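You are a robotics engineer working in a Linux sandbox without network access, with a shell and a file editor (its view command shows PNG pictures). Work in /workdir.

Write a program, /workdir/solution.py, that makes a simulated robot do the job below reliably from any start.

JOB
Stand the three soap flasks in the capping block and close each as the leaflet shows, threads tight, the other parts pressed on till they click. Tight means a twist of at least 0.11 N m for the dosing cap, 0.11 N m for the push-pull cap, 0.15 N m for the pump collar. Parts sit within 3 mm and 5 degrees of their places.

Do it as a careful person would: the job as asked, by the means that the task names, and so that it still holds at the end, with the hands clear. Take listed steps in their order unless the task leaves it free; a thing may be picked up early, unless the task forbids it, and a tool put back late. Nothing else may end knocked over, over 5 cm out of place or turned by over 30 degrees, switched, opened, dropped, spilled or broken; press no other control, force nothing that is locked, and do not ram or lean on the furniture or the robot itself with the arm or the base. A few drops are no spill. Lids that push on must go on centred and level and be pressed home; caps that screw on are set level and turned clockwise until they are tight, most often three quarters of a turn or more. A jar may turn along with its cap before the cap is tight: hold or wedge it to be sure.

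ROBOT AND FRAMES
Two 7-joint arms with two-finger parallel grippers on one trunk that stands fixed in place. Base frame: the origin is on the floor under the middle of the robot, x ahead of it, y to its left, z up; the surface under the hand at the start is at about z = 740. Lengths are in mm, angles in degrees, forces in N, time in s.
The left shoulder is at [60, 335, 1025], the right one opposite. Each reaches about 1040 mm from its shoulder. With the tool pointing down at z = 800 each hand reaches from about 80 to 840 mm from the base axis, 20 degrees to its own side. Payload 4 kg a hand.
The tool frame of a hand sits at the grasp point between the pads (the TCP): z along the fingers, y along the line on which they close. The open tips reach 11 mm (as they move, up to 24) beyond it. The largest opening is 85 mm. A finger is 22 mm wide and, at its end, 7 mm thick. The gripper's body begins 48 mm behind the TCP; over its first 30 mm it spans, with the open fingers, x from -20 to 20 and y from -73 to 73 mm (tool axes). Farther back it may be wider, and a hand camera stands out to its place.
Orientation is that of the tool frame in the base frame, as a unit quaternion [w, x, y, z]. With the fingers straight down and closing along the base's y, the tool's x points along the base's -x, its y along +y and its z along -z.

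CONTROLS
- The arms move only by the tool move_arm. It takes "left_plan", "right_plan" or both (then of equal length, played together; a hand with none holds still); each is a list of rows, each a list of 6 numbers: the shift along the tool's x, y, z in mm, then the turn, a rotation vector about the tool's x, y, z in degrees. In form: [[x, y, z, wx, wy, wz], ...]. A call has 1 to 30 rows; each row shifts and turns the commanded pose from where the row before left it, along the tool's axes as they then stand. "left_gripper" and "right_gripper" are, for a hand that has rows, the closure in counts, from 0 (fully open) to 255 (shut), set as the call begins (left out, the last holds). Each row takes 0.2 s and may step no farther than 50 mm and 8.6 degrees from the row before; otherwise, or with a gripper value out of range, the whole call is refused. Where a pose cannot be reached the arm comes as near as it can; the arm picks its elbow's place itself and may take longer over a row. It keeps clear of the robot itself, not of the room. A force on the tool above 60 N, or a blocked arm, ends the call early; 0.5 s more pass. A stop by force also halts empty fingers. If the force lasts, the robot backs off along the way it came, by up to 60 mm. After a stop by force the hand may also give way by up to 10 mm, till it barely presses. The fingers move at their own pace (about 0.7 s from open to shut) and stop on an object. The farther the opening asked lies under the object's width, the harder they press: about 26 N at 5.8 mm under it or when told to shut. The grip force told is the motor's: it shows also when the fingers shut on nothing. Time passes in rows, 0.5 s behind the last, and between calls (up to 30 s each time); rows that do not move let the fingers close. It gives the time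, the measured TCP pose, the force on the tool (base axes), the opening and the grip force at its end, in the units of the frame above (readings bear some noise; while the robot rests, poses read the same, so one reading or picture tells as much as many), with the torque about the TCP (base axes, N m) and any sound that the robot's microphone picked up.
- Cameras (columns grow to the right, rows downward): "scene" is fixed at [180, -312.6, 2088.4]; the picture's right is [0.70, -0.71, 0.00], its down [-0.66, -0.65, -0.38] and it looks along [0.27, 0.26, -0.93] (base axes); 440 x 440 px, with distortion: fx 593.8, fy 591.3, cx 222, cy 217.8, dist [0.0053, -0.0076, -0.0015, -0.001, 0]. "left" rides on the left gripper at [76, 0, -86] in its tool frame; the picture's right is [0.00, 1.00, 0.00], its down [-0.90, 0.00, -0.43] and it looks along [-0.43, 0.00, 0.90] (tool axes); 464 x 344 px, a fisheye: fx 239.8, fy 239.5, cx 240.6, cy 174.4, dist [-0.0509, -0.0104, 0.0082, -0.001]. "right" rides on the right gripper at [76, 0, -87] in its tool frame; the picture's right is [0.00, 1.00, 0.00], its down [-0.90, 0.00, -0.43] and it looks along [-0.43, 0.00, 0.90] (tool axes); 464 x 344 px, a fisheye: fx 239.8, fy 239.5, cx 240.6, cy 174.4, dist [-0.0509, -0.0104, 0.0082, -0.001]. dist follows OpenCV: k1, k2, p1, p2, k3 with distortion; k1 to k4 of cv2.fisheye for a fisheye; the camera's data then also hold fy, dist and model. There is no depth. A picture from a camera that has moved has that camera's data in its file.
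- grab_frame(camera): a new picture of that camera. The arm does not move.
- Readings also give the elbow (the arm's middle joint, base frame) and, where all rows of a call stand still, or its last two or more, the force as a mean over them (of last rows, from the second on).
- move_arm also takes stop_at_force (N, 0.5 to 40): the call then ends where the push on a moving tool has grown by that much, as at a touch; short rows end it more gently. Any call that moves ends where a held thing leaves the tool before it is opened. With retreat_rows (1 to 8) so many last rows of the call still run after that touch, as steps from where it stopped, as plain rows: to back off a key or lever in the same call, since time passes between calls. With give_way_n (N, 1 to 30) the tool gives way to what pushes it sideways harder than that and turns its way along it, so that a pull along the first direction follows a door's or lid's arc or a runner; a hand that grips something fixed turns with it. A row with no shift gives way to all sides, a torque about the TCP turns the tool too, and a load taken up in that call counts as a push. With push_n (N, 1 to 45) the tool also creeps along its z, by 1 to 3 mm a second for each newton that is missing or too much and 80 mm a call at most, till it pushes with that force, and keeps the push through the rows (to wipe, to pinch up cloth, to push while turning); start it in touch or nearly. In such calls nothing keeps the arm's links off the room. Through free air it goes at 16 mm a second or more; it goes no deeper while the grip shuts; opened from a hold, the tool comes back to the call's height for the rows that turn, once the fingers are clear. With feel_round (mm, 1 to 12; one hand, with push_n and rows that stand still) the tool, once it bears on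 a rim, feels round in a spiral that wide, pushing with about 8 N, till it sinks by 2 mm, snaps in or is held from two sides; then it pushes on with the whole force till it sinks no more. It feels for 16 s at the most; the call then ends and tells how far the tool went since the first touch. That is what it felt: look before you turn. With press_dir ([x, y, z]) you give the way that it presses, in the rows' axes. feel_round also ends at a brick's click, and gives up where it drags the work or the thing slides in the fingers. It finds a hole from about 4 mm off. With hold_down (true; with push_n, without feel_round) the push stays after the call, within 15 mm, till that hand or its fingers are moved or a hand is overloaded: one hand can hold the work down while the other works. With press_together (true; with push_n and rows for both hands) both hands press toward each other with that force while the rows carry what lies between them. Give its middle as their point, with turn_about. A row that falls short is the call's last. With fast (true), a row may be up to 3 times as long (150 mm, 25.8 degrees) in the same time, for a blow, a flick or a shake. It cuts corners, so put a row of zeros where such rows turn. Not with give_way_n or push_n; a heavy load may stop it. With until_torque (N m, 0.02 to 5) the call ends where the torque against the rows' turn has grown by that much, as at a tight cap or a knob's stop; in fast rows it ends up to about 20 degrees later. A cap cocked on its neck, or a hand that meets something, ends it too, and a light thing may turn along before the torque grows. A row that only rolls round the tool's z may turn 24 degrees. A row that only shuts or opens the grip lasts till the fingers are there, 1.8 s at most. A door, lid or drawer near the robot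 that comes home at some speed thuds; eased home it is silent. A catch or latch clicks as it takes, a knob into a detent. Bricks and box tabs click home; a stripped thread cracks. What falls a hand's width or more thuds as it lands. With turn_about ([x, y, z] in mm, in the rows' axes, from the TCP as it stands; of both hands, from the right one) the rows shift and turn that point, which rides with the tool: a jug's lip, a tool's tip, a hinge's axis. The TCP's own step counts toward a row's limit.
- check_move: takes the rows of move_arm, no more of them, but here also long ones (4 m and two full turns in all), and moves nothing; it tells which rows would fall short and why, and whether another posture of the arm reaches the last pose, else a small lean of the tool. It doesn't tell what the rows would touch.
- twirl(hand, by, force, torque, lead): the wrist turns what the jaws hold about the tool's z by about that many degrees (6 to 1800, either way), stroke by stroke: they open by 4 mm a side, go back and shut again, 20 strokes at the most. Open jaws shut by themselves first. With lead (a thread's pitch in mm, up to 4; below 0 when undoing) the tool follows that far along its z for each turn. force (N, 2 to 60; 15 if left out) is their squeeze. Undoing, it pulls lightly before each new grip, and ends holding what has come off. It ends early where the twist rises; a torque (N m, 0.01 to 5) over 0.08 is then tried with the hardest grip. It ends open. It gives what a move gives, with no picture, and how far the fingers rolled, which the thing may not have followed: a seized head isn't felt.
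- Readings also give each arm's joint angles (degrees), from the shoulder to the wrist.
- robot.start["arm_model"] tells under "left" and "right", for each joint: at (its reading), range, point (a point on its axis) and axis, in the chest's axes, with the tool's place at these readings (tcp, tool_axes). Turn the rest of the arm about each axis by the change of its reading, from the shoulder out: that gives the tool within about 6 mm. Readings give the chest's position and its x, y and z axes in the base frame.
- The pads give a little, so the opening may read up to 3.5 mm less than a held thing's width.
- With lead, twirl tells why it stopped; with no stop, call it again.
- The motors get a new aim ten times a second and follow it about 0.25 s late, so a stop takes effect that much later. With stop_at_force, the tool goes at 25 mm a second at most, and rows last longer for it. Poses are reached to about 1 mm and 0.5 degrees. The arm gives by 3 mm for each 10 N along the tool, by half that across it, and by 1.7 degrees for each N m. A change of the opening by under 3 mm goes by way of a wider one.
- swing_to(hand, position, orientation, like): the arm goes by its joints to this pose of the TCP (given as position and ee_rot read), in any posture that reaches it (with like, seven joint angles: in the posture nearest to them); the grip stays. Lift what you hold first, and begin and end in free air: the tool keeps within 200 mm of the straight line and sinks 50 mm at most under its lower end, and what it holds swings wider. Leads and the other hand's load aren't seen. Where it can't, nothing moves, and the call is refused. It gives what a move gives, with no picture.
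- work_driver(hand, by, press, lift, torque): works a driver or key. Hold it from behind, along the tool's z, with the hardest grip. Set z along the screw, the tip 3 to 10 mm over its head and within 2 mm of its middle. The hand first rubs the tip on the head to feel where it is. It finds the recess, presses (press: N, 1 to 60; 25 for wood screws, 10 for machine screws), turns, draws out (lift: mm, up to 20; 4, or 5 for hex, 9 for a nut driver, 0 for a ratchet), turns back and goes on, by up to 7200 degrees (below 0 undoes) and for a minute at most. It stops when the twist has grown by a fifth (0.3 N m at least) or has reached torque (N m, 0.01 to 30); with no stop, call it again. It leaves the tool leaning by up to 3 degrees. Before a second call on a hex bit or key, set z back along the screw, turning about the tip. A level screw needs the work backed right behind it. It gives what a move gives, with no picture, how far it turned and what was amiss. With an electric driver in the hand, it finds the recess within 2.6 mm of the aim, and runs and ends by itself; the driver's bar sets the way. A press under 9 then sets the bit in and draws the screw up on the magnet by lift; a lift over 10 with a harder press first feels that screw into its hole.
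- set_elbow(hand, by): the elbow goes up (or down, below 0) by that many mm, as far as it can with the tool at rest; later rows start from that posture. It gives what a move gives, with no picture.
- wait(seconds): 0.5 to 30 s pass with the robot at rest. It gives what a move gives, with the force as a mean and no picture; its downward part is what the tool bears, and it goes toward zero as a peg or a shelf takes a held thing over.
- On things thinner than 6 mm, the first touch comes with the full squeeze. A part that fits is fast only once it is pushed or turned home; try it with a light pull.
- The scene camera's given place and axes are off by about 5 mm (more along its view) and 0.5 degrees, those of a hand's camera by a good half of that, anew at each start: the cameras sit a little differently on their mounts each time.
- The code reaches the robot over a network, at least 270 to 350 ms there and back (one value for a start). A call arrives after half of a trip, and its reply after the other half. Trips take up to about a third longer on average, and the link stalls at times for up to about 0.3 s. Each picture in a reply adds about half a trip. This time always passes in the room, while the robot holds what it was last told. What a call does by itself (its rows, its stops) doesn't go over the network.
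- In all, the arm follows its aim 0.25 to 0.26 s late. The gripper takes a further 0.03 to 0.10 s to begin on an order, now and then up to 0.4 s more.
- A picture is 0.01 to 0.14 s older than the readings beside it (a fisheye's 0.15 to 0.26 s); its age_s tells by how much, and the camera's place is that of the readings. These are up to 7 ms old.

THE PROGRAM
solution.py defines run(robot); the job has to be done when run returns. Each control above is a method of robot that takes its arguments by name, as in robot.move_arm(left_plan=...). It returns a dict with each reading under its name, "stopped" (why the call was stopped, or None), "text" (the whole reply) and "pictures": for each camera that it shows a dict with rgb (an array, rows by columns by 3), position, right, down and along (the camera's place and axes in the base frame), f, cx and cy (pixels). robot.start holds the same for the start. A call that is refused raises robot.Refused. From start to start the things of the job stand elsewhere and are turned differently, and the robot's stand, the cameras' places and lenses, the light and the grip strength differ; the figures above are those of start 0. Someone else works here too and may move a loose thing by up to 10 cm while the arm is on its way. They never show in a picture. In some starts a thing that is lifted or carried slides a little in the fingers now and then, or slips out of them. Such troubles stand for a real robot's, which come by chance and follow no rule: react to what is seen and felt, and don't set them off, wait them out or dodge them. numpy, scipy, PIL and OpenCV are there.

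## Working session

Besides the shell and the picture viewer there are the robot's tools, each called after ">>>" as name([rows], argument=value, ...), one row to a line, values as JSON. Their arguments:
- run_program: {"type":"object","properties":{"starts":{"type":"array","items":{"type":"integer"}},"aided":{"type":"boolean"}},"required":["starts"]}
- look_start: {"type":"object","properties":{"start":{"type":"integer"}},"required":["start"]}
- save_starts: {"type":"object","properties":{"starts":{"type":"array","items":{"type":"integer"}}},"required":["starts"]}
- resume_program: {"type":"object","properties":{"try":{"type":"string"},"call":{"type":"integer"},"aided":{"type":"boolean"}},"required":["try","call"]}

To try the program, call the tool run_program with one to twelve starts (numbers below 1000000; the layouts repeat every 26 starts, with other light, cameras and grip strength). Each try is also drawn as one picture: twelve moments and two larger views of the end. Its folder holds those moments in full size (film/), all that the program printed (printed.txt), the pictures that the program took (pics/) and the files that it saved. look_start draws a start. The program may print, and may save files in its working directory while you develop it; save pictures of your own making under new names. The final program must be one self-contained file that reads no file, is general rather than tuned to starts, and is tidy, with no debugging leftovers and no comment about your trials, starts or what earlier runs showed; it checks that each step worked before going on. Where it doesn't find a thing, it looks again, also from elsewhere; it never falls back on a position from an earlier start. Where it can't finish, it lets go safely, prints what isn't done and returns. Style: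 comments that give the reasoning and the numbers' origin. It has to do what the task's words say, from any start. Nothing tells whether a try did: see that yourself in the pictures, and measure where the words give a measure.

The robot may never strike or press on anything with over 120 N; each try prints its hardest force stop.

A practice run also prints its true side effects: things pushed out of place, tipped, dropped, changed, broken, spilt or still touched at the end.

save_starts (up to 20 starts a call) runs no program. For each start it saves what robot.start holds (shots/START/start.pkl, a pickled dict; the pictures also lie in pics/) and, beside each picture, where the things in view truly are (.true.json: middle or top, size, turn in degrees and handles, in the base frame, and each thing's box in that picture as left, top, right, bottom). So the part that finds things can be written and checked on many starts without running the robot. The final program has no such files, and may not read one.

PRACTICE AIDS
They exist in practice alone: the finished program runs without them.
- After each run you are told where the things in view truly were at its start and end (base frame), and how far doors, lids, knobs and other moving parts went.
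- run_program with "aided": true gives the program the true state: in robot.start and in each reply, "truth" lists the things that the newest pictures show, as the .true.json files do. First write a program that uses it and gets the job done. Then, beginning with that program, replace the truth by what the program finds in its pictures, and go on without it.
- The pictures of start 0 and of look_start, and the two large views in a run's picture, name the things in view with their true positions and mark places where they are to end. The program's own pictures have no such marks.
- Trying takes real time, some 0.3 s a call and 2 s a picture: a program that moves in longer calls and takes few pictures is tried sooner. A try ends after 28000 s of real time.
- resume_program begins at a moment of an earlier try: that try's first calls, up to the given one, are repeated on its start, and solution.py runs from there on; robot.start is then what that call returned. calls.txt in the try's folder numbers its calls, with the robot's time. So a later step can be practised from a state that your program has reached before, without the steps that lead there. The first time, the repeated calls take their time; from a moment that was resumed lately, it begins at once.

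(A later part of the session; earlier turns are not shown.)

```bash
cd /workdir && cat src/e_arm.py src/f_plan.py
```

```text
# ---------------------------------------------------------------- the arms

class Trouble(Exception):
    """A step did not go as planned."""


def surface(low, high, spacing):
    """Points spread over the faces of a box."""
    grid = np.meshgrid(*[np.linspace(a, b, int(np.ceil((b - a) / spacing)) + 1) for a, b in zip(low, high)])
    X = np.stack(grid, -1).reshape(-1, 3)
    return X[box_distance(X, low, high) > -0.01]


# Motor, linkage, connector, camera and sensor module in the tool frame, from the task and from pictures.
PALM = np.vstack([rings(*[(z, 38) for z in range(-165, -84, 16)])] + [surface(low, high, 12) for low, high in (
    ((-20, -73, -85), (20, 73, -45)), ((-55, -20, -123), (-38, 20, -85)),
    ((38, -16, -118), (98, 16, -85)), ((35, -47, -175), (80, 47, -135)))])
UPPER_ARM, FOREARM, HAND = 420.8, 314.4, 309.7  # shoulder to elbow to wrist to TCP, from the arm model
FARTHEST = 720  # shoulder to wrist; this leaves the elbow bent by 23 degrees, clear of the stretched pose
CAMERA = np.array([76.0, 0.0, -86.0])
STILL = [0.0] * 6


@lru_cache(None)
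def finger_points(opening):
    return np.vstack([surface(low, high, 5.5) for low, high in finger_boxes(opening)])


def euler(R):
    """The angles about z, y and z that make up R."""
    return np.degrees([np.arctan2(R[1, 2], R[0, 2]), np.arccos(np.clip(R[2, 2], -1, 1)), np.arctan2(R[2, 1], -R[2, 0])])


def hand_for(held, thing):
    """Pose of the hand that puts the held thing, given in the tool frame, where `thing` is."""
    R = thing.R @ held.R.T
    return thing.p - R @ held.p, R


class Posture:
    def __init__(self, q, elbow, p, R):
        self.q, self.elbow, self.p, self.R = q, elbow, p, R
        self.wrist = p - HAND * R[:, 2]

    def spheres(self, opening, held=None):
        """Centres and radii that cover the forearm, the hand and what it holds."""
        links = np.vstack([np.linspace(self.elbow, self.wrist, 7), np.linspace(self.wrist, self.p - 170 * self.R[:, 2], 4)])
        parts = [(finger_points(round(opening)), 0), (PALM, 6)]  # the palm's boxes are rough, hence their margin
        if held is not None:
            low, high = held.shape.bounds
            parts.append((held.at(surface(low * [1, 1, 0], high, 12)), 0))
        return (np.vstack([X @ self.R.T + self.p for X, _ in parts] + [links]),
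                np.concatenate([np.full(len(X), radius) for X, radius in parts + [(links, 58)]]))


class Arm:
    """One arm: its kinematics, its readings, its moves and its camera."""

    def __init__(self, robot, name):
        self.robot, self.name, self.side = robot, name, 1 if name == 'left' else -1
        model, chest = robot.start['arm_model'][name], np.array(robot.start['chest position'])
        self.zero, self.limits = np.array(model['at']), np.array(model['range'])
        self.pivots, self.axes = chest + model['point'], unit(np.array(model['axis']))
        self.tcp, self.tool_axes = chest + model['tcp'], np.array(model['tool_axes']).T
        self.shoulder = np.r_[self.pivots[0, :2], self.pivots[1, 2]]
        self.camera = None
        self.held = None  # the thing between the fingers, in the tool frame
        self.parked = False
        self.read(robot.start)
        self.aim = self.p, self.R  # the commanded pose, from which rows count

    def chain(self, q):
        """Tool pose, and a point on each joint's axis and that axis, at the joint angles q."""
        R, shift, points, axes = EYE, np.zeros(3), [], []
        for pivot, axis, angle in zip(self.pivots, self.axes, q - self.zero):
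            points.append(R @ pivot + shift)
            axes.append(R @ axis)
            R = R @ turn(axis * angle)
            shift = points[-1] - R @ pivot
        return R @ self.tcp + shift, R @ self.tool_axes, np.array(points), np.array(axes)

    def posture_at(self, q):
        p, R, points, _ = self.chain(q)
        return Posture(q, points[3], p, R)

    def posture_for(self, p, R, wall):
        """An elbow-up posture that reaches the pose with the elbow clear of the wall at y = wall, or None."""
        line = p - HAND * R[:, 2] - self.shoulder
        span = np.linalg.norm(line)
        if not 280 < span < FARTHEST:
            return None
        line /= span
        bend = np.degrees(np.arccos((span ** 2 - UPPER_ARM ** 2 - FOREARM ** 2) / (2 * UPPER_ARM * FOREARM)))
        rise = np.arccos((span ** 2 + UPPER_ARM ** 2 - FOREARM ** 2) / (2 * span * UPPER_ARM))
        up = unit(UP - line[2] * line)
        for swivel in (10, 25, -5, 40, -20):
            out = turn(line * self.side * swivel) @ up
            upper, hinge = np.cos(rise) * line + np.sin(rise) * out, np.cross(out, line)
            elbow, frame = self.shoulder + UPPER_ARM * upper, np.array([np.cross(hinge, upper), hinge, upper]).T
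            q = np.r_[euler(frame), bend, euler((frame @ turn([0, bend, 0])).T @ R * [-1, -1, 1])]
            q *= [-self.side, 1, self.side, 1, self.side, 1, self.side]
            if abs(q[4]) > 100:  # the wrist bends the other way instead of twisting so far
                q[4:] = wrap(q[4:] * [1, -1, 1] + [180, 0, 180])
            # Shoulder and wrist stay well off their straight poses, where the joints next to them would spin.
            if (elbow[1] > wall + 90 and q[1] > 6 and abs(q[5]) > 15 and abs(q[2]) < 100
                    and np.all(q > self.limits[:, 0] + 6) and np.all(q < self.limits[:, 1] - 6)):
                return Posture(q, elbow, p, R)
        return None

    def exact(self, posture):
        """The joint angles corrected for the small offsets between the links, which posture_for leaves out."""
        q = posture.q
        for _ in range(3):
            p, R, points, axes = self.chain(q)
            J = np.vstack([np.cross(axes, p - points).T, HAND * axes.T])
            error = np.r_[posture.p - p, HAND * np.radians(turn_vector(posture.R @ R.T))]
            q = q + np.degrees(J.T @ np.linalg.solve(J @ J.T + 4 * np.eye(6), error))
        return q

    def read(self, reply):
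        self.p, self.q, self.force, self.torque = (
            np.array(reply[f'{self.name}_{key}'], float) for key in ('position', 'joint angles', 'contact_force', 'wrist_torque'))
        self.R = Rotation.from_quat(np.roll(reply[f'{self.name}_ee_rot'], -1)).as_matrix()
        self.opening = reply[f'{self.name}_gripper_width']
        self.stopped, self.heard = reply['stopped'], str(reply.get('heard', ''))

    def call(self, control, **arguments):
        """Every move goes through here, so that a held thing is missed as soon as it slips."""
        opening = self.opening
        self.read(getattr(self.robot, control)(**arguments))
        self.parked = False
        if self.stopped:
            self.aim = self.p, self.R
        if self.held is None:
            return
        # The thinnest thing is gripped at 14 mm, so fingers that are nearly shut are empty.
        if self.opening < 3 or 'left the tool' in str(self.stopped):
            name, self.held = self.held.name, None
            raise Trouble(f'the {name} slipped out of the fingers')
        if abs(self.opening - opening) > 3:
            raise Trouble(f'the {self.held.name} slid so far that the fingers hold it by another part')

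    def swing(self, posture, halvings=2):
        """Go by the joints; this ends more exactly than rows do. A refused swing is tried in two halves."""
        aim, self.aim, q = self.aim, (posture.p, posture.R), self.exact(posture)
        try:
            self.call('swing_to', hand=self.name, position=posture.p.tolist(), like=q.tolist(),
                      orientation=np.roll(Rotation.from_matrix(posture.R).as_quat(), 1).tolist())
        except self.robot.Refused as refusal:
            self.aim = aim
            if not halvings:
                raise Trouble(f'the robot refused a swing ({refusal})')
            self.swing(self.posture_at((self.q + q) / 2), halvings - 1)
            self.swing(posture, halvings - 1)
        if self.stopped or np.linalg.norm(self.force) > 15:
            self.aim = self.p, self.R
            raise Trouble('the hand has run into something')

    def follow(self, poses, **options):
        """Go through the poses, one row each. Tells whether a guard ended the move early."""
        heard = ''
        for first in range(0, len(poses), 30):
            rows = []
            for p, R in poses[first:first + 30]:
                rows.append(np.r_[(p - self.aim[0]) @ self.aim[1], turn_vector(self.aim[1].T @ R)].tolist())
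                self.aim = p, R
            self.call('move_arm', **{f'{self.name}_plan': rows}, **options)
            heard = self.heard = heard + self.heard
            if self.stopped:
                return True
        return False

    def slide(self, *points, step=20.0, **options):
        """Go straight from point to point without turning."""
        poses = [self.aim]
        for p in points:
            count = int(np.linalg.norm(p - poses[-1][0]) / step) + 1
            poses += [(x, self.aim[1]) for x in np.linspace(poses[-1][0], p, count + 1)[1:]]
        return self.follow(poses[1:], **options)

    def rise(self, height):
        self.slide(self.aim[0] + UP * height)

    def set_opening(self, opening):
        counts = np.interp(opening, [0, 18, 31.9, 58.4, 85], [255, 200, 160, 80, 0])  # measured on the gripper
        self.call('move_arm', **{f'{self.name}_plan': [STILL], f'{self.name}_gripper': int(round(counts))})

    def bear_down(self, depth, force):
        """Go down by up to that depth, till the force has grown by that much; the harder the push, the slower."""
        return self.slide(self.aim[0] - UP * depth, step=2 if force < 10 else 1.2, stop_at_force=force)

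    def release(self, opening):
        self.held = None
        self.set_opening(opening)

    def load(self):
        """The held thing in the base frame."""
        return self.held.moved(self.p + self.R @ self.held.p, self.R @ self.held.R)

    def look(self):
        picture = self.robot.grab_frame(camera=self.name)['pictures'][self.name]
        self.camera = self.camera or Camera(picture)
        return View(self.camera, picture, self.p, self.R, self.opening)

# ---------------------------------------------------------------- planning

# Width between the pads, and the band of heights over the thing's base that has this width.
GRIPS = {'insert': (15.5, 11, 27), 'dosing cap': (36, 0, 38), 'push-pull cap': (30.5, 0, 17), 'nozzle': (18, 0, 17),
         'dust cover': (28, 0, 27), 'pump': (14, 87, 102), 'collar': (32.5, 0, 17), 'pump head': (26, 12, 24),
         **{name: (34, 56, 85) for name in FLASKS}}  # a flask gripped lower would meet the palm with its neck
LEANS = (0, 12, 24, 36, 46, 56, 72, 90, 108, 130)  # between the fingers and the thing's axis
STEEPEST = np.cos(np.radians(58))  # a hand that leans farther meets the bench with its connector
LIFTS = {'pump': 100}  # its dip tube has to leave the holder
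SAFE = 20  # clearance wanted on the way through the air


def spins(name):
    """The turns about its axis that leave a thing looking the same."""
    return (0, 180) if name in FLASKS else (0,) if name == 'pump head' else range(0, 360, 15)


def sides(name):
    """The sides from which it can be gripped, as (turn about its axis, width)."""
    if name in FLASKS:
        return (0, 34), (90, 52)
    if name == 'pump head':  # the spout has to pass between the fingers
        return [(angle + end, 26) for angle in (0, -25, 25, -50, 50) for end in (0, 180)]
    return [(0, GRIPS[name][0])]


def grasp(name, side, width, lean, rests):
    """The thing in the tool frame, gripped so that the pads cover as much of its band as they can.

    rests: pairs of a pose of the thing and the height that the fingers have to stay over there.
    """
    _, low, high = GRIPS[name]
    R, reach = tool(side, lean), UP * tip_reach(width)
    out, height = (axis.ravel() for axis in np.mgrid[-26:26.1, low - 10:high + 12])
    tips = np.outer(out, yawed(side)[:, 0]) + np.outer(height, UP)
    fingers = (np.vstack([corners(*box) for box in finger_boxes(width)]) - reach) @ R.T
    allowed = np.ones(len(tips), bool)
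    for thing, floor in rests:
        allowed &= thing.at(tips)[:, 2] + (fingers @ thing.R[2]).min() >= floor
    if low > 0:  # a flange lies under the band
        allowed &= height + (corners((-11, 0, -14), (11, 0, 0)) @ R[2]).min() >= low + 1.5
    if name == 'pump head':
        spout = (np.linspace([10, 0, 19.5], [32, 0, 19.5], 8) - tips[:, None]) @ R + reach
        allowed &= np.min([box_distance(spout, *box).min(1) for box in finger_boxes(width)], 0) > 4
    band = (np.outer(np.arange(low + 0.5, high), UP) - tips[:, None]) @ R
    covered = (np.abs(band[..., 0]) < 10) & (band[..., 2] < 0) & (band[..., 2] > -36)
    length = covered.sum(1)
    off_middle = np.abs(np.sum(band[..., 0] * covered, 1)) / np.maximum(length, 1)
    score = np.where(allowed & (length >= 4), np.minimum(length, 26) - 0.3 * off_middle + 0.02 * height, 0)
    best = np.argmax(score)
    if score[best] <= 0:
        return None, 0
    return Thing(name, reach - tips[best] @ R, R.T), length[best]


def headroom(held, thing):
    """How far the hand has to rise from its grasp till the fingertips are 25 mm over the thing."""
    p, R = hand_for(held, thing)
    return thing.top + 25 - (p[2] + 23 * R[2, 2] - 11 * abs(R[2, 0]))


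class Choice:
    """A posture for gripping a thing, with the opening that there is room for and the posture above it."""

    def __init__(self, cost, thing, posture, above, opening):
        self.cost, self.thing, self.posture, self.above, self.opening = cost, thing, posture, above, opening


class Plan:
    def __init__(self, cost, arm, held, width, pick, place):
        self.cost, self.arm, self.held, self.width, self.pick, self.place = cost, arm, held, width, pick, place


class Planner:
    def __init__(self, scene, arms):
        self.scene, self.arms = scene, arms

    def posture(self, arm, p, R):
        # Each arm leaves the far side of the bench to the other, which is parked there.
        return arm.posture_for(p, R, self.scene.wall) if arm.side * (p[1] - 50) > -250 else None

    def room(self, posture, opening, skip=(), held=None):
        return self.scene.gap(*posture.spheres(opening, held), skip)

    def strain(self, arm, posture, roll):
        """Cost of a posture: a stretched arm, a twisted or back-bent wrist, and the way that the last joint has to roll."""
        stretch = np.linalg.norm(posture.wrist - arm.shoulder) - 660
        return 0.08 * max(stretch, 0) + 0.02 * abs(posture.q[4]) + 3 * (posture.q[5] < 0) + 0.015 * abs(posture.q[6] - roll)

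    def choose(self, arm, held, width, options, roll, lift):
        """The best way to have the hand on the thing in one of its poses, given as (cost, thing).

        With a width of 0 the fingers stay shut.
        """
        reachable = []
        for cost, thing in options:
            p, R = hand_for(held, thing)
            if R[2, 2] > -STEEPEST or abs(R[2, 1]) > 0.28:  # one finger may be lower than the other by 16 degrees
                continue
            posture = self.posture(arm, p, R)
            above = posture and self.posture(arm, p + UP * max(headroom(held, thing), lift), R)
            if above and abs(above.q[6] - posture.q[6]) < 90:
                reachable.append((cost + self.strain(arm, above, roll) + 15 * abs(R[2, 1]), thing, posture, above))
        best = None
        for cost, thing, posture, above in sorted(reachable, key=lambda option: option[0]):
            if best and cost >= best.cost:
                break
            for gap, extra in ((7, 0), (3, 4)) if width else ((0, 0),):  # gap between each pad and the thing
                room = self.room(posture, width + 2 * gap, [thing.name])
                total = cost + extra + 2 * max(8 - room, 0)
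                if room > 1 and (not best or total < best.cost):
                    best = Choice(total, thing, posture, above, width + 2 * gap)
        return best

    def transfer(self, thing, goals, lift, rock=0):
        """The best grasp that takes the thing to one of the goals, given as (cost, thing), or None.

        rock: by how much the pads may be askew to the thing, which they then tip as they close.
        """
        name, best = thing.name, None
        level = 0 if thing.tilt < 3 or len(spins(name)) < 3 else heading(thing.R[2])  # makes the closing line level
        starts = [(0, thing.moved(R=thing.R @ yawed(level + spin))) for spin in spins(name)]
        if rock:
            starts = [(0, start.nudged(np.r_[0, 0, 0, start.R[:, 0] * angle])) for _, start in starts for angle in (rock, -rock)]
        for lean, sign, (side, width), higher in product(LEANS, (1, -1), sides(name), (0, 7)):
            slant = max(lean, abs(thing.tilt - lean)) if goals[0][1].tilt < 3 else abs(lean - 90)
            cost = 0.2 * slant + 2 * (sign < 0) + higher + 0.05 * abs(wrap(2 * side))
            if (best and cost >= best.cost) or (lean == 0 and sign < 0):
                continue
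            # The start and the goal in which the hand points down most steeply set the depth of the grasp.
            along = tool(side, sign * lean)[:, 2]
            start, goal = (min(options, key=lambda option: option[1].R[2] @ along)[1] for options in (starts, goals))
            if max(start.R[2] @ along, goal.R[2] @ along) > -STEEPEST:
                continue
            margin = 3.5 if thing.tilt < 3 else 2
            base = goal.p[2] if goal.tilt < 3 else TABLE
            held, length = grasp(name, side, width, sign * lean, [(start, thing.bottom + margin + higher), (goal, base + margin)])
            if held is None:
                continue
            cost += 0.5 * max(12 - length, 0)
            for arm in self.arms:
                pick = self.choose(arm, held, width, starts, arm.q[6], LIFTS.get(name, 0))
                place = pick and self.choose(arm, held, width, goals, pick.posture.q[6], lift)
                if place:
                    total = cost + pick.cost + place.cost + 2 * arm.parked
                    if not best or total < best.cost:
                        best = Plan(total, arm, held, width, pick, place)
        return best

    def to_seat(self, thing):
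        """The plan that takes the thing straight to its seat. One that lies or leans is stood up first, if it can stand."""
        seat = self.scene.seat(thing.name)
        if thing.tilt < 4 or thing.name == 'pump':
            goals = [(0, seat.moved(R=seat.R @ yawed(spin))) for spin in spins(thing.name)]
            return self.transfer(thing, goals, self.scene.entry(thing.name) + 25)
        return None

    def aside(self, thing):
        """The plan that stands the thing in a free place, or else lays it there so that it can be stood up."""
        stand, lie = self.stand_goals(thing), self.lie_goals(thing)
        if thing.name == 'pump':
            return self.transfer(thing, lie, 30) if thing.tilt > 30 else None
        if thing.tilt < 30:
            return self.transfer(thing, stand, 30) or self.transfer(thing, stand, 30, rock=14)
        return self.transfer(thing, stand, 30) or self.transfer(thing, lie, 30)

    def touch(self, thing, off_middle=np.zeros(3)):
        """The plan that sets the shut fingertips on the thing's top."""
        plans = []
        top = thing.middle + off_middle + UP * (thing.shape.girth if 45 < thing.tilt < 135 else thing.shape.height / 2)
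        poses = [(0, Thing(thing.name, top - UP * thing.shape.height, yawed(yaw))) for yaw in range(0, 360, 15)]
        for lean, arm in product((0, 12, -12, 24, -24, 36, 46), self.arms):
            R = tool(0, lean)
            edge = np.array([-11 * np.sign(round(R[2, 0], 3)), 0, tip_reach(0)])  # the tips' lowest edge
            held = Thing(thing.name, edge - thing.shape.height * R[2], R.T)
            choice = self.choose(arm, held, 0, poses, arm.q[6], 0)
            if choice:
                plans.append(Plan(choice.cost + 0.3 * abs(lean) + 4 * arm.parked, arm, held, 0, choice, None))
        if not plans:
            raise Trouble(f'there is no room to touch the {thing.name}')
        return min(plans, key=lambda plan: plan.cost)

    def way_out(self, thing):
        """The shift over its floor, 40 mm at most, that gives the fingers the most room all round the thing."""
        others, floor = self.scene.others(thing.name, 'board'), self.scene.floor(thing.middle)
        body = thing.at(thing.shape.points[::3])
        body[:, 2] = np.maximum(body[:, 2], thing.bottom + 5)
        ring = thing.middle + UP * 10 + [yawed(a) @ [thing.shape.girth + 14, 0, 0] for a in range(0, 360, 30)]

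        def distance(X):
            return np.min([other.distance(X) for other in others] + [X[:, 1] - self.scene.wall], 0)

        options, least = [], min(distance(body).min(), 1) - 0.5
        for angle in range(0, 360, 15):
            for length in range(3, 41, 2):
                shift = yawed(angle) @ [length, 0, 0]
                if distance(body + shift).min() < least or self.scene.floor(thing.middle + 1.2 * shift) != floor:
                    break
                options.append((np.sum(np.maximum(12 - distance(ring + shift), 0) ** 2) + length, shift))
        if not options:
            raise Trouble(f'the {thing.name} is stuck where it cannot be gripped')
        return min(options, key=lambda option: option[0])[1]

    def hemmed_in(self):
        """Rehearse the steps; returns the first part near the block that would be hard to grip when its turn comes."""
        future = Planner(self.scene.copy(), self.arms)
        for name in ORDER:
            if name in self.scene.mounted:
                continue
            if name in PARTS and self.scene['block'].distance(self.scene[name].middle) < 120:
                plan = future.to_seat(self.scene[name])
                if not plan or plan.pick.cost + 0.2 * angle_between(plan.pick.posture.R[:, 2], -UP) > 14:
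                    return name
            future.scene.things[name] = future.scene.seat(name)
            future.scene.mounted.append(name)
        return None

    def arcs(self, arm, held, width, cap):
        """Turns of the hand about the cap's axis, 8 degrees apart and clockwise, each with the number that may follow."""
        postures, stack = [], self.scene.stack(cap)
        for i in range(45):
            p, R = hand_for(held, cap.moved(R=yawed(-8 * i) @ cap.R))
            posture = self.posture(arm, p + UP * headroom(held, cap), R) and self.posture(arm, p, R)
            postures.append(posture if posture and self.room(posture, width + 12, stack) > 4 else None)
        counts = []
        for first in range(45):
            run = list(takewhile(bool, postures[first:] + postures[:first]))
            steps = [abs(b.q[6] - a.q[6]) < 40 for a, b in zip(run, run[1:])]  # the last joint cannot pass its end
            counts.append(len(list(takewhile(bool, steps))))
        return postures, counts

    def strokes(self, cap):
        """The arm, the grasp and the first posture for the longest strokes on a cap, and their rows."""
        width, options = GRIPS[cap.name][0], []
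        for lean, arm in product((0, 12, 24, 36), self.arms):
            held, _ = grasp(cap.name, 0, width, lean, [(cap, cap.p[2] + 3.5)])
            postures, counts = self.arcs(arm, held, width, cap)
            first = int(np.argmax(counts))
            rows = min(counts[first] - 3, 24)  # three rows are kept back for the last tightening
            if rows >= 3:
                first = (first + (counts[first] - 3 - rows) // 2) % 45
                options.append((100 / rows + 0.15 * lean + 2 * arm.parked, arm, held, postures[first], rows))
        if not options:
            raise Trouble(f'there is no room to turn the {cap.name}')
        return min(options, key=lambda option: option[0])[1:]

    def free_spots(self, thing, count=3):
        """Places on the bench within easy reach of both arms, with room for the fingers all round."""
        grid = np.array([[x, y, TABLE + 8] for x in range(400, 561, 20) for y in range(-140, 221, 20)], float)
        room = np.min([other.distance(grid) for other in self.scene.others(thing.name)], 0)
        need = 45 + thing.shape.height / 2
        cost = np.maximum(need - room, 0) + 0.03 * np.linalg.norm(grid - thing.p, axis=1) + 0.04 * np.abs(grid[:, 0] - 470)
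        spots = []
        for _ in range(count):
            best = np.argmin(cost)
            spots.append((0.3 * cost[best], np.r_[grid[best, :2], TABLE]))
            cost[np.linalg.norm(grid - grid[best], axis=1) < 70] = np.inf
        return spots

    def stand_goals(self, thing):
        if thing.name == 'pump':  # it stands only in its holder
            return [(0, thing.moved(self.scene['tube'].p + 3 * UP, yawed(yaw))) for yaw in range(0, 360, 20)]
        # A pump head is best stood with its spout to the robot, as it is to end.
        return [(cost + 0.05 * abs(yaw - 180) * (thing.name == 'pump head'), thing.moved(p, yawed(yaw)))
                for cost, p in self.free_spots(thing) for yaw in range(0, 360, 20)]

    def lie_goals(self, thing):
        """Lying with its top to the robot, from where a hand that leans back can stand it up."""
        shape, rolls = thing.shape, (90, 270) if thing.name in FLASKS else (0, 180)
        poses = [(cost + 0.1 * abs(yaw - 180), p, yawed(yaw) @ turn([0, 90, 0]) @ yawed(roll))
                 for cost, p in self.free_spots(thing) for yaw in range(140, 221, 20) for roll in rolls]
        return [(cost, thing.moved(p + UP * shape.girth - R[:, 2] * shape.height / 2, R)) for cost, p, R in poses]

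    def viewpoint(self, target, direction, distance):
        """An arm and a posture that see the target from about this direction, above the fingers in the picture."""
        options = []
        for arm, yaw, lean in product(self.arms, range(0, 360, 15), (-40, -25, -10, 5, 25, 45)):
            R = tool(yaw, lean)
            sight = R @ unit(np.array([-0.2, 0, 1]))
            posture = self.posture(arm, target - distance * sight - R @ CAMERA, R)
            if posture:
                cost = 0.4 * angle_between(-sight, direction) + self.strain(arm, posture, arm.q[6]) + 6 * arm.parked
                options.append((cost, arm, posture, sight))
        for _, arm, posture, sight in sorted(options, key=lambda option: option[0]):
            line = target - np.outer(np.arange(35, distance, 8), sight)
            if self.room(posture, 85) > SAFE and all(thing.distance(line).min() > 0 for thing in self.scene.others()
                                                     if thing.distance(target) > 10):
                return arm, posture
        raise Trouble('there is no place to look from')

    def swing_room(self, arm, start, end):
        """By how much a swing between two sets of joint angles keeps the clearance that it should."""
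        count = int(np.max(np.abs(end - start) * [3, 3, 2, 2, 1.5, 1.5, 0.7]) / 6) + 2  # steps of about 20 mm
        postures = [arm.posture_at(q) for q in np.linspace(start, end, count)]
        skip = [arm.held.name] if arm.held else []
        rooms = [self.room(posture, arm.opening, skip, arm.held) for posture in postures]
        if arm.held and arm.held.name in FLASKS:  # an open flask must not tip on the way
            tilts = [angle_between(posture.R @ arm.held.R[:, 2], UP) for posture in postures]
            if max(tilts) > max(tilts[0], tilts[-1]) + 15:
                return -5
        # Close to its ends a swing cannot have more room than they have.
        steps = np.arange(count)
        return np.min(rooms - np.minimum(SAFE, np.minimum(rooms[0] + 2 * steps, rooms[-1] + 2 * steps[::-1]) - 2))

    def raised(self, arm, p, R, height):
        """The pose lifted to that height, and drawn towards the shoulder as far as the arm needs."""
        inward = unit((arm.shoulder - p) * [1, 1, 0])
        postures = (self.posture(arm, np.r_[p[:2], height] + back * inward, R) for back in (0, 25, 50, 100, 150))
        return next(filter(None, postures), None) if height > p[2] + 10 else None

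    def route(self, arm, goal):
        """Postures that lead to the goal clear of everything: as low as may be, so that nothing can fall far."""
        known = {}

        def room(start, end):
            if (start, end) not in known:
                known[start, end] = self.swing_room(arm, arm.exact(start) if start else arm.q, arm.exact(end))
            return known[start, end]

        def routes():
            yield [goal]
            for height in range(860, 1150, 40):
                up, over = self.raised(arm, arm.p, arm.R, height), self.raised(arm, goal.p, goal.R, height)
                yield from ([*vias, goal] for vias in ([up], [over], [up, over]) if all(vias))
            for height, ends in product((960, 1040, 1120), (False, True)):
                up, over = self.raised(arm, arm.p, arm.R, height), self.raised(arm, goal.p, goal.R, height)
                near = self.posture(arm, np.array([450, (arm.p[1] + goal.p[1]) / 2, height]), goal.R if ends else arm.R)
                yield [*filter(None, (up, near, over)), goal]

        best = -12, None  # a route with less than half of the wanted clearance will not do
        for route in routes():
            least = 0
            for start, end in zip([None] + route, route):
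                least = min(least, room(start, end))
                if least <= best[0]:
                    break
            if least >= 0:
                return route
            best = max(best, (least, route), key=lambda option: option[0])
        if best[1] is None:
            raise Trouble('there is no clear way for the arm')
        return best[1]
```

```bash
cd /workdir && cat src/g_job.py
```

```text
# ---------------------------------------------------------------- the job

PRESSED = ('insert', 'nozzle', 'dust cover', 'pump head')
TIGHT = {'dosing cap': 0.11, 'push-pull cap': 0.11, 'collar': 0.15}  # from the task
LEAD = 4.0  # pitch of the threads
# Sideways offsets to try in turn where a thing meets a rim; a part goes on from about 2 mm off.
PROBES = [np.zeros(3)] + [yawed(a) @ [r, 0, 0] for r, first in ((1.6, 0), (3.0, 45)) for a in range(first, 360, 90)]
# Poses as (TCP, yaw, lean) from which the cameras see the whole bench from all sides, above the leaflet's top.
SURVEY = {'left': [((560, 250, 1050), 0, -15), ((640, 200, 1060), 90, 0), ((620, 280, 1070), 180, 0), ((630, 290, 1060), 270, 0)],
          'right': [((570, -290, 1050), 0, -12), ((660, -230, 1060), 270, 0), ((620, -130, 1070), 180, 0), ((630, -130, 1060), 90, 0)]}
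ELSEWHERE = ((0, 0), (-110, 70), (10, -110))  # shifts of those poses, ahead and outward, for a further look
PARK = {'left': (400, 480, 1070), 'right': (400, -350, 1070)}


class Job:
    def __init__(self, robot):
        self.arms = [Arm(robot, 'left'), Arm(robot, 'right')]
        self.scene = Scene()
        self.planner = Planner(self.scene, self.arms)
        self.done = []  # names of the steps that are finished and checked
        self.handled = None  # name of the thing that a hand last reached for
        self.turned = 0.0  # how far the cap that is being screwed on has been turned

    # ---- moving

    def reach(self, arm, p, R):
        posture = self.planner.posture(arm, p, R)
        if posture is None:
            raise Trouble('a place is out of reach')
        return posture

    def park_posture(self, arm):
        postures = (arm.posture_for(np.array(PARK[arm.name], float), tool(yaw), -500) for yaw in range(0, 360, 15))
        return min(filter(None, postures), key=lambda posture: abs(posture.q[6] - arm.q[6]))

    def park(self, arm):
        if not arm.parked:
            for via in self.planner.route(arm, self.park_posture(arm)):
                arm.swing(via)
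            arm.parked = True

    def travel(self, arm, posture):
        self.park(self.arms[arm is self.arms[0]])
        for via in self.planner.route(arm, posture):
            arm.swing(via)

    # ---- looking

    def overview(self, ahead, outward):
        """Pictures of the whole bench by both hands, which keep off the nearest place that the side wall can have."""
        views = []
        for arm in self.arms:
            postures = [arm.posture_for(np.add(p, [ahead, outward * arm.side, 0.0]), tool(yaw, lean), -500)
                        for p, yaw, lean in SURVEY[arm.name]]
            arm.set_opening(85)
            own = []
            for posture in sorted(filter(None, postures), key=lambda posture: -posture.q[6] * np.sign(arm.q[6])):
                arm.swing(posture)
                own.append(arm.look())
            arm.swing(self.park_posture(arm))
            arm.parked = True
            if not self.scene.things:
                balance(arm.camera, own)
            views += own
        return views

    def survey(self):
        """Find everything, from more places if anything is missing."""
        for arm in self.arms:
            arm.rise(max(1050 - arm.p[2], 1))
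        views = []
        for shift in ELSEWHERE:
            views += self.overview(*shift)
            self.scene.survey(views)
            missing = [thing.name for thing in self.scene.others('leaflet', *ON_BOARD) if thing.match < 0.25]
            if not missing:
                break
        else:
            raise Trouble(f'nowhere to be seen: {", ".join(missing)}')
        for name in ORDER:
            if self.scene.doubtful(self.scene[name]):
                self.examine(name)

    def search(self):
        """Look over the bench again after something was not as expected."""
        for arm in self.arms:
            self.park(arm)
        views = []
        for shift in ELSEWHERE:
            views += self.overview(*shift)
            moved = self.scene.refresh(views, self.handled)
            for name in moved:
                thing = self.scene[name]
                # A cup that has been dropped may stand on its head, which only a close look tells.
                if thing.match > 0.15 and (name in CUPS or self.scene.doubtful(thing)) and not self.scene.on_seat(name):
                    self.examine(name)
            missing = [name for name in moved if self.scene[name].match < SEEN]
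            if not missing:
                return
        raise Trouble(f'nowhere to be seen: {", ".join(missing)}')

    def close_ups(self, thing, directions):
        views = []
        for direction in directions:
            arm, posture = self.planner.viewpoint(thing.middle, direction, 180 + thing.shape.height)
            arm.set_opening(85)
            self.travel(arm, posture)
            views.append(arm.look())
        return views

    def examine(self, name):
        """Look at a thing from above and from three sides; if it lies, two of them are its ends."""
        thing = self.scene[name]
        first = heading(thing.R[:, 2]) if 45 < thing.tilt < 135 else 90
        sides = sorted((first, first + 180, first + 90 * np.sign(wrap(first))), key=lambda angle: angle % 360)
        self.scene.refine(name, self.close_ups(thing, [yawed(angle) @ [1, 0, 0.8] for angle in sides] + [UP]))

    # ---- picking and placing

    def sight(self, plan):
        """Bring the hand over the thing and look. Returns its pose, turned about its axis as the plan has it."""
        arm, pick, name = plan.arm, plan.pick, plan.held.name
        self.handled = name
        arm.set_opening(pick.opening)
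        self.travel(arm, pick.above)
        was, now = self.scene[name], self.scene.track(name, [arm.look()])
        if now is None:
            raise Trouble(f'the {name} is not where it was')
        # One view is less exact than a survey, but more exact than the place where a hand let go.
        trust = 0.8 if name in self.scene.set_down else 0.3
        return pick.thing.nudged(trust * np.r_[now.middle - was.middle, turn_vector(now.R @ was.R.T)])

    def take_hold(self, arm, held, width, thing):
        """From above, go down round the thing and grip it."""
        p, R = hand_for(held, thing)
        clear = headroom(held, thing)
        arm.swing(self.reach(arm, p + UP * (clear - 15), R))
        if arm.slide(p, step=4, stop_at_force=5):
            arm.rise(clear)
            raise Trouble(f'the fingers met something on the way down to the {thing.name}')
        self.grip(arm, held, width)

    def pick(self, plan):
        thing = self.sight(plan)
        self.take_hold(plan.arm, plan.held, plan.width, thing)
        plan.arm.rise(max(headroom(plan.held, thing), LIFTS.get(thing.name, 0)))

    def grip(self, arm, held, width):
        off = (arm.aim[0] - arm.p) @ arm.R * [1, 0, 1]  # the pads centre it between them, but not along them
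        arm.set_opening(0)
        if abs(arm.opening - width) > 3.5:  # the pads give by that much at most, says the task
            reading = arm.opening
            arm.release(max(width, reading) + 8)
            arm.rise(60)
            raise Trouble(f'the fingers closed to {reading:.0f} mm, which is not the {held.name}')
        arm.held = held.moved(held.p + off)

    def check_load(self, arm):
        """See whether the held thing has slid down in the fingers, and allow for it."""
        load, view = arm.load(), arm.look()
        drops = (0, 12, 24, 36) if load.name in FLASKS else (0,)
        seen = best_of([fit(load.moved(load.p - UP * drop), [view], (0, 0, 10, 0, 0, 0), softness=(3, 1.5)) for drop in drops])
        if seen.match > SEEN and load.p[2] - seen.p[2] > 4:
            arm.held = arm.held.moved((seen.p - arm.p) @ arm.R)

    def let_go(self, arm, opening):
        held, thing = arm.held, arm.load()
        self.scene[thing.name] = thing
        arm.release(opening)
        arm.rise(headroom(held, thing))

    def set_down(self, arm, place):
        """Put the held thing on the bench, or the pump into its holder, by touch."""
        thing = place.thing
        height = 25 + (LIFTS.get(thing.name, 0) if thing.tilt < 30 else 0)
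        p, R = hand_for(arm.held, thing)
        self.travel(arm, self.reach(arm, p + UP * height, R))
        arm.bear_down(height + 12, 4)
        self.let_go(arm, place.opening)
        self.scene[thing.name] = thing
        self.scene.set_down.add(thing.name)

    def put_down(self, arm):
        """Set what the hand holds on a free place, as it is gripped."""
        self.check_load(arm)
        load, planner = arm.load(), self.planner
        for goals in (planner.stand_goals(load), planner.lie_goals(load)):
            place = planner.choose(arm, arm.held, max(arm.opening, GRIPS[load.name][0]), goals, arm.q[6], 30)
            if place:
                return self.set_down(arm, place)
        raise Trouble(f'there is no place to set the {load.name} down')

    def put_aside(self, name):
        """Take the thing to a free place, standing if that can be done. Tells False if it cannot be gripped."""
        plan, tilt = self.planner.aside(self.scene[name]), self.scene[name].tilt
        if plan:
            self.pick(plan)
            self.set_down(plan.arm, plan.place)
            if tilt > 4:  # it was turned in the air, so it may have toppled
                self.examine(name)
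        return bool(plan)

    def fingertips_on(self, thing, off_middle=np.zeros(3)):
        """Touch the thing's top with the shut fingers. Returns the arm and the height of its TCP over that top."""
        plan = self.planner.touch(thing, off_middle)
        arm, touch = plan.arm, plan.pick.posture
        arm.set_opening(0)
        self.travel(arm, plan.pick.above)
        arm.swing(self.reach(arm, touch.p + UP * 14, touch.R))
        if not arm.bear_down(22, 3):
            arm.rise(35)
            raise Trouble(f'the fingertips do not feel the {thing.name}')
        return arm, touch.p[2] - plan.pick.thing.top

    def drag(self, name):
        """Draw a thing that cannot be gripped to where it has more room."""
        thing = self.scene[name]
        shift, self.handled = self.planner.way_out(thing), name
        arm, _ = self.fingertips_on(thing, unit(shift) * 0.3 * thing.shape.girth)
        arm.slide(arm.aim[0] + shift, step=1.5, push_n=5, press_dir=(-UP @ arm.aim[1]).tolist())
        arm.aim = arm.p, arm.R
        arm.rise(45)
        self.scene[name] = thing.moved(thing.p + shift)
        self.examine(name)

    def make_room(self, name):
        """Change something so that the thing, or its seat, can be got at."""
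        thing, seat = self.scene[name], self.scene.seat(name)
        # A thing that stands free already gains nothing by being moved, so then its seat is what is hemmed in.
        free = thing.tilt < 4 and any(np.linalg.norm(p - thing.p) < 15 for _, p in self.planner.free_spots(thing))
        if not free and self.put_aside(name):
            return
        spot = (seat if free else thing).middle
        for other in sorted(self.scene.loose(), key=lambda other: other.distance(spot)):
            if other.name != name and other.distance(spot) < (120 if other.name in FLASKS else 50) and self.put_aside(other.name):
                return
        self.drag(name)

    def fetch(self, name):
        """Get the thing into a hand, in a grasp that suits its seat; it is set down and gripped anew as needed."""
        for _ in range(8):
            plan = self.planner.to_seat(self.scene[name])
            if plan:
                self.pick(plan)
                return plan
            self.make_room(name)
        raise Trouble(f'the {name} could not be gripped as it has to be')

    def clear_block(self):
        """Parts that the flasks would hem in, once they stand in the block, are moved away while there is room."""
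        for _ in range(10):
            name = self.planner.hemmed_in()
            if name is None:
                return
            self.make_room(name)

    def set_on(self, arm, seat):
        """Lower the held thing on to its seat by touch, trying a little to each side where it meets a rim."""
        name, entry = seat.name, self.scene.entry(seat.name)
        miss, rest = (entry, 0) if name in FLASKS else np.subtract(SEATS[name][1:3], SEATS[name][3])
        p, R = hand_for(arm.held, seat)
        self.travel(arm, self.reach(arm, p + UP * (entry + 25), R))
        self.check_load(arm)
        p, R = hand_for(arm.held, seat)

        def height():
            return arm.p[2] - p[2]

        for probe in PROBES:
            arm.swing(self.reach(arm, p + probe + UP * (entry + 5), R))
            if name in PRESSED:
                # The fingers hold about 15 N; the arm gives by 5 mm under that.
                arm.bear_down(entry + 20, 14)
                if 'snap' in arm.heard or height() < miss - 5.5:
                    return
            else:
                # At each stop the hand gives way sideways, so going on from there follows a lead-in.
                for _ in range(5):
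                    before = height()
                    arm.bear_down(before - rest + 8, 6 if name in FLASKS else 4)
                    if height() < rest + 3 or height() > before - 1:
                        break
                if height() < (miss + rest) / 2:
                    return
            arm.rise(entry + 5 - height())
        arm.rise(20)
        raise Trouble(f'the {name} would not go on')

    def press_home(self, name):
        """Press a part that sits on its seat with the fingertips, which can push harder than they can hold."""
        home = self.scene.seat(name).top
        arm, over = self.fingertips_on(self.scene[name])
        clicked = False
        for force in (22, 36):
            if not clicked:
                arm.bear_down(25, force)
                clicked = 'snap' in arm.heard
        proud = arm.p[2] - over - home
        arm.rise(35)
        # A part that has not clicked stands 3 mm proud or more.
        if not clicked and abs(proud) > 2:
            raise Trouble(f'the {name} does not click')
        return arm

    # ---- turning

    def twist(self, arm, angle, step, still=0, **options):
        """Turn the held thing clockwise about its axis, following a thread down; returns the angle turned."""
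        axis, (p, R), before = arm.load().p, arm.aim, arm.R
        angles = np.linspace(0, angle, int(np.ceil(abs(angle) / step)) + 1)[1:]
        poses = [(axis + yawed(-a) @ (p - axis) - UP * LEAD * a / 360, yawed(-a) @ R) for a in angles]
        arm.follow(poses + poses[-1:] * still, **options)
        return angle / 2 + float(wrap(heading(before[:, 1]) - heading(arm.R[:, 1]) - angle / 2))

    def resistance(self, arm):
        """The torque that the held thing puts up against a clockwise turn about its axis."""
        return arm.torque[2] + np.cross(arm.p - arm.load().p, arm.force)[2] / 1000

    def tighten(self, arm, name):
        """Turn on in small steps with the torque read at rest. Tells whether it rose well over the limit."""
        torques = [0, 0]
        for _ in range(10):
            self.turned += self.twist(arm, 2, 1, still=2)
            torques.append(self.resistance(arm))
            if torques[-1] > 2 * TIGHT[name] or min(torques[-3:]) > 1.25 * TIGHT[name]:
                return True
        return False

    def regrip(self, last, cap, arm, held, start):
        """Grip the cap at the start of a stroke. `last` is the arm that has just let go of it, if any."""
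        width, p_start = GRIPS[cap.name][0], cap.p - start.R @ held.p
        if arm is last and abs(arm.R[2, 2] - start.R[2, 2]) < 0.01:
            back = (heading(start.R[:, 1]) - heading(arm.R[:, 1]) + 20) % 360 - 20
            (p, R), angles = arm.aim, np.linspace(0, back, int(abs(back) / 8) + 2)[1:]
            arm.follow([(cap.p + yawed(a) @ (p - cap.p), yawed(a) @ R) for a in angles])
            arm.swing(self.reach(arm, p_start, start.R))
            self.grip(arm, held, width)
        else:
            if last:
                last.rise(headroom(held, cap))
            arm.set_opening(width + 12)
            self.travel(arm, self.reach(arm, p_start + UP * headroom(held, cap), start.R))
            self.take_hold(arm, held, width, cap.moved(R=start.R @ held.R))

    def screw(self, arm, name):
        """Screw the cap down, stroke by stroke. `arm` is the one that holds it on its thread, if any."""
        width, home = GRIPS[name][0], self.scene.seat(name).p[2]
        rest = home + SEATS[name][2] - SEATS[name][3]
        rows = min(self.planner.arcs(arm, arm.held, width, arm.load())[1][0] - 3, 24) if arm else 0
        strokes = None
        while self.turned < 1000:
            if rows > 0:
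                self.turned += self.twist(arm, 8 * rows, 8, until_torque=0.15)
                if arm.stopped and self.tighten(arm, name):
                    # The flask has turned along to the walls of its pocket; this brings it back to the middle.
                    self.twist(arm, -5.5, 2, still=1)
                    if self.turned < 270:  # the task's three quarters of a turn
                        raise Trouble(f'the {name} binds before it is down')
                    return self.let_go(arm, width + 12)
            cap = arm.load() if arm else self.scene[name]
            cap = self.scene[name] = Thing(name, np.r_[cap.p[:2], max(rest - LEAD * self.turned / 360, home)])
            if arm:
                arm.release(width + 12)
            strokes = strokes or self.planner.strokes(cap)
            self.regrip(arm, cap, *strokes[:3])
            arm, rows = strokes[0], strokes[3]
        raise Trouble(f'the {name} does not get tight')

    def aim_spout(self, arm):
        """Turn the pump head, which is free on its stem, till its spout points as the leaflet shows."""
        name = 'pump head'
        for _ in range(4):
            head = self.confirm(arm, name)
            error = float(wrap(heading(head.R[:, 0]) - heading(self.scene.seat(name).R[:, 0])))
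            if abs(error) < 2.5:  # half of what the task allows
                return
            head = self.scene[name] = self.scene[name].moved(R=head.R)
            plan = self.planner.transfer(head, [(0, head.nudged(np.r_[0, 0, 0, 0, 0, -np.clip(error, -60, 60)]))], 0)
            if plan is None:
                break
            arm = plan.arm
            arm.set_opening(plan.pick.opening)
            self.travel(arm, plan.pick.above)
            self.take_hold(arm, plan.held, plan.width, head)
            self.twist(arm, np.clip(error, -60, 60), 3, still=1)
            self.let_go(arm, plan.pick.opening)
        raise Trouble('the spout does not point the right way')

    # ---- the steps

    def confirm(self, arm, name):
        """The thing as it is seen on its seat, from where the hand is or else from two sides."""
        thing = self.scene[name]
        seen = (arm and self.scene.track(name, [arm.look()])
                or self.scene.track(name, self.close_ups(thing, [yawed(angle) @ [1, 0, 1] for angle in (135, 225)])))
        if not seen:
            self.scene.mounted.remove(name)
            raise Trouble(f'the {name} is not seen on its seat')
        return seen

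    def mount(self, name):
        """One step of the leaflet. After a mishap it goes on from whatever state the thing is in."""
        arm, clicked, scene = None, False, self.scene
        if name not in scene.mounted:
            self.turned = 0.0
            if not scene.on_seat(name):
                if name in FLASKS:
                    self.clear_block()
                plan = self.fetch(name)
                arm = plan.arm
                self.set_on(arm, plan.place.thing)
                clicked = 'snap' in arm.heard
            scene.mounted.append(name)
        if name in TIGHT:
            self.screw(arm, name)
        elif arm:
            self.let_go(arm, plan.place.opening)
        if name in PRESSED and not clicked:
            arm = self.press_home(name)
        scene[name] = scene[name].moved(np.r_[scene[name].p[:2], scene.seat(name).p[2]])
        if name == 'pump head':
            self.aim_spout(arm)
        elif name not in TIGHT:  # for a cap, the torque and the number of turns are the proof
            self.confirm(arm, name)

    def free_hands(self):
        for arm in self.arms:
            if arm.held and arm.held.name in self.scene.mounted:
                self.let_go(arm, arm.opening + 12)
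            elif arm.held:
                self.put_down(arm)

    def do(self):
        self.survey()
        for name in ORDER:
            for attempt in range(6):
                try:
                    if attempt:
                        self.free_hands()
                        self.search()
                    self.mount(name)
                    self.done.append(name)
                    break
                except Trouble as trouble:
                    print(f'{name}: {trouble}')
            else:
                return

    def withdraw(self):
        """Leave nothing in the fingers and take the hands clear."""
        try:
            self.free_hands()
        except Trouble:
            for arm in self.arms:
                if arm.held:  # lower it on to whatever is under it
                    arm.bear_down(arm.load().bottom - TABLE + 10, 4)
                    self.let_go(arm, arm.opening + 12)
        for arm in self.arms:
            self.park(arm)


def run(robot):
    job = Job(robot)
    for stage in (job.do, job.withdraw):
        try:
            stage()
        except (Trouble, robot.Refused) as trouble:
            print(trouble)
    undone = [name for name in ORDER if name not in job.done]
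    print(f'Not done: {", ".join(undone)}.' if undone else 'The three flasks stand in the block and are closed.')
```

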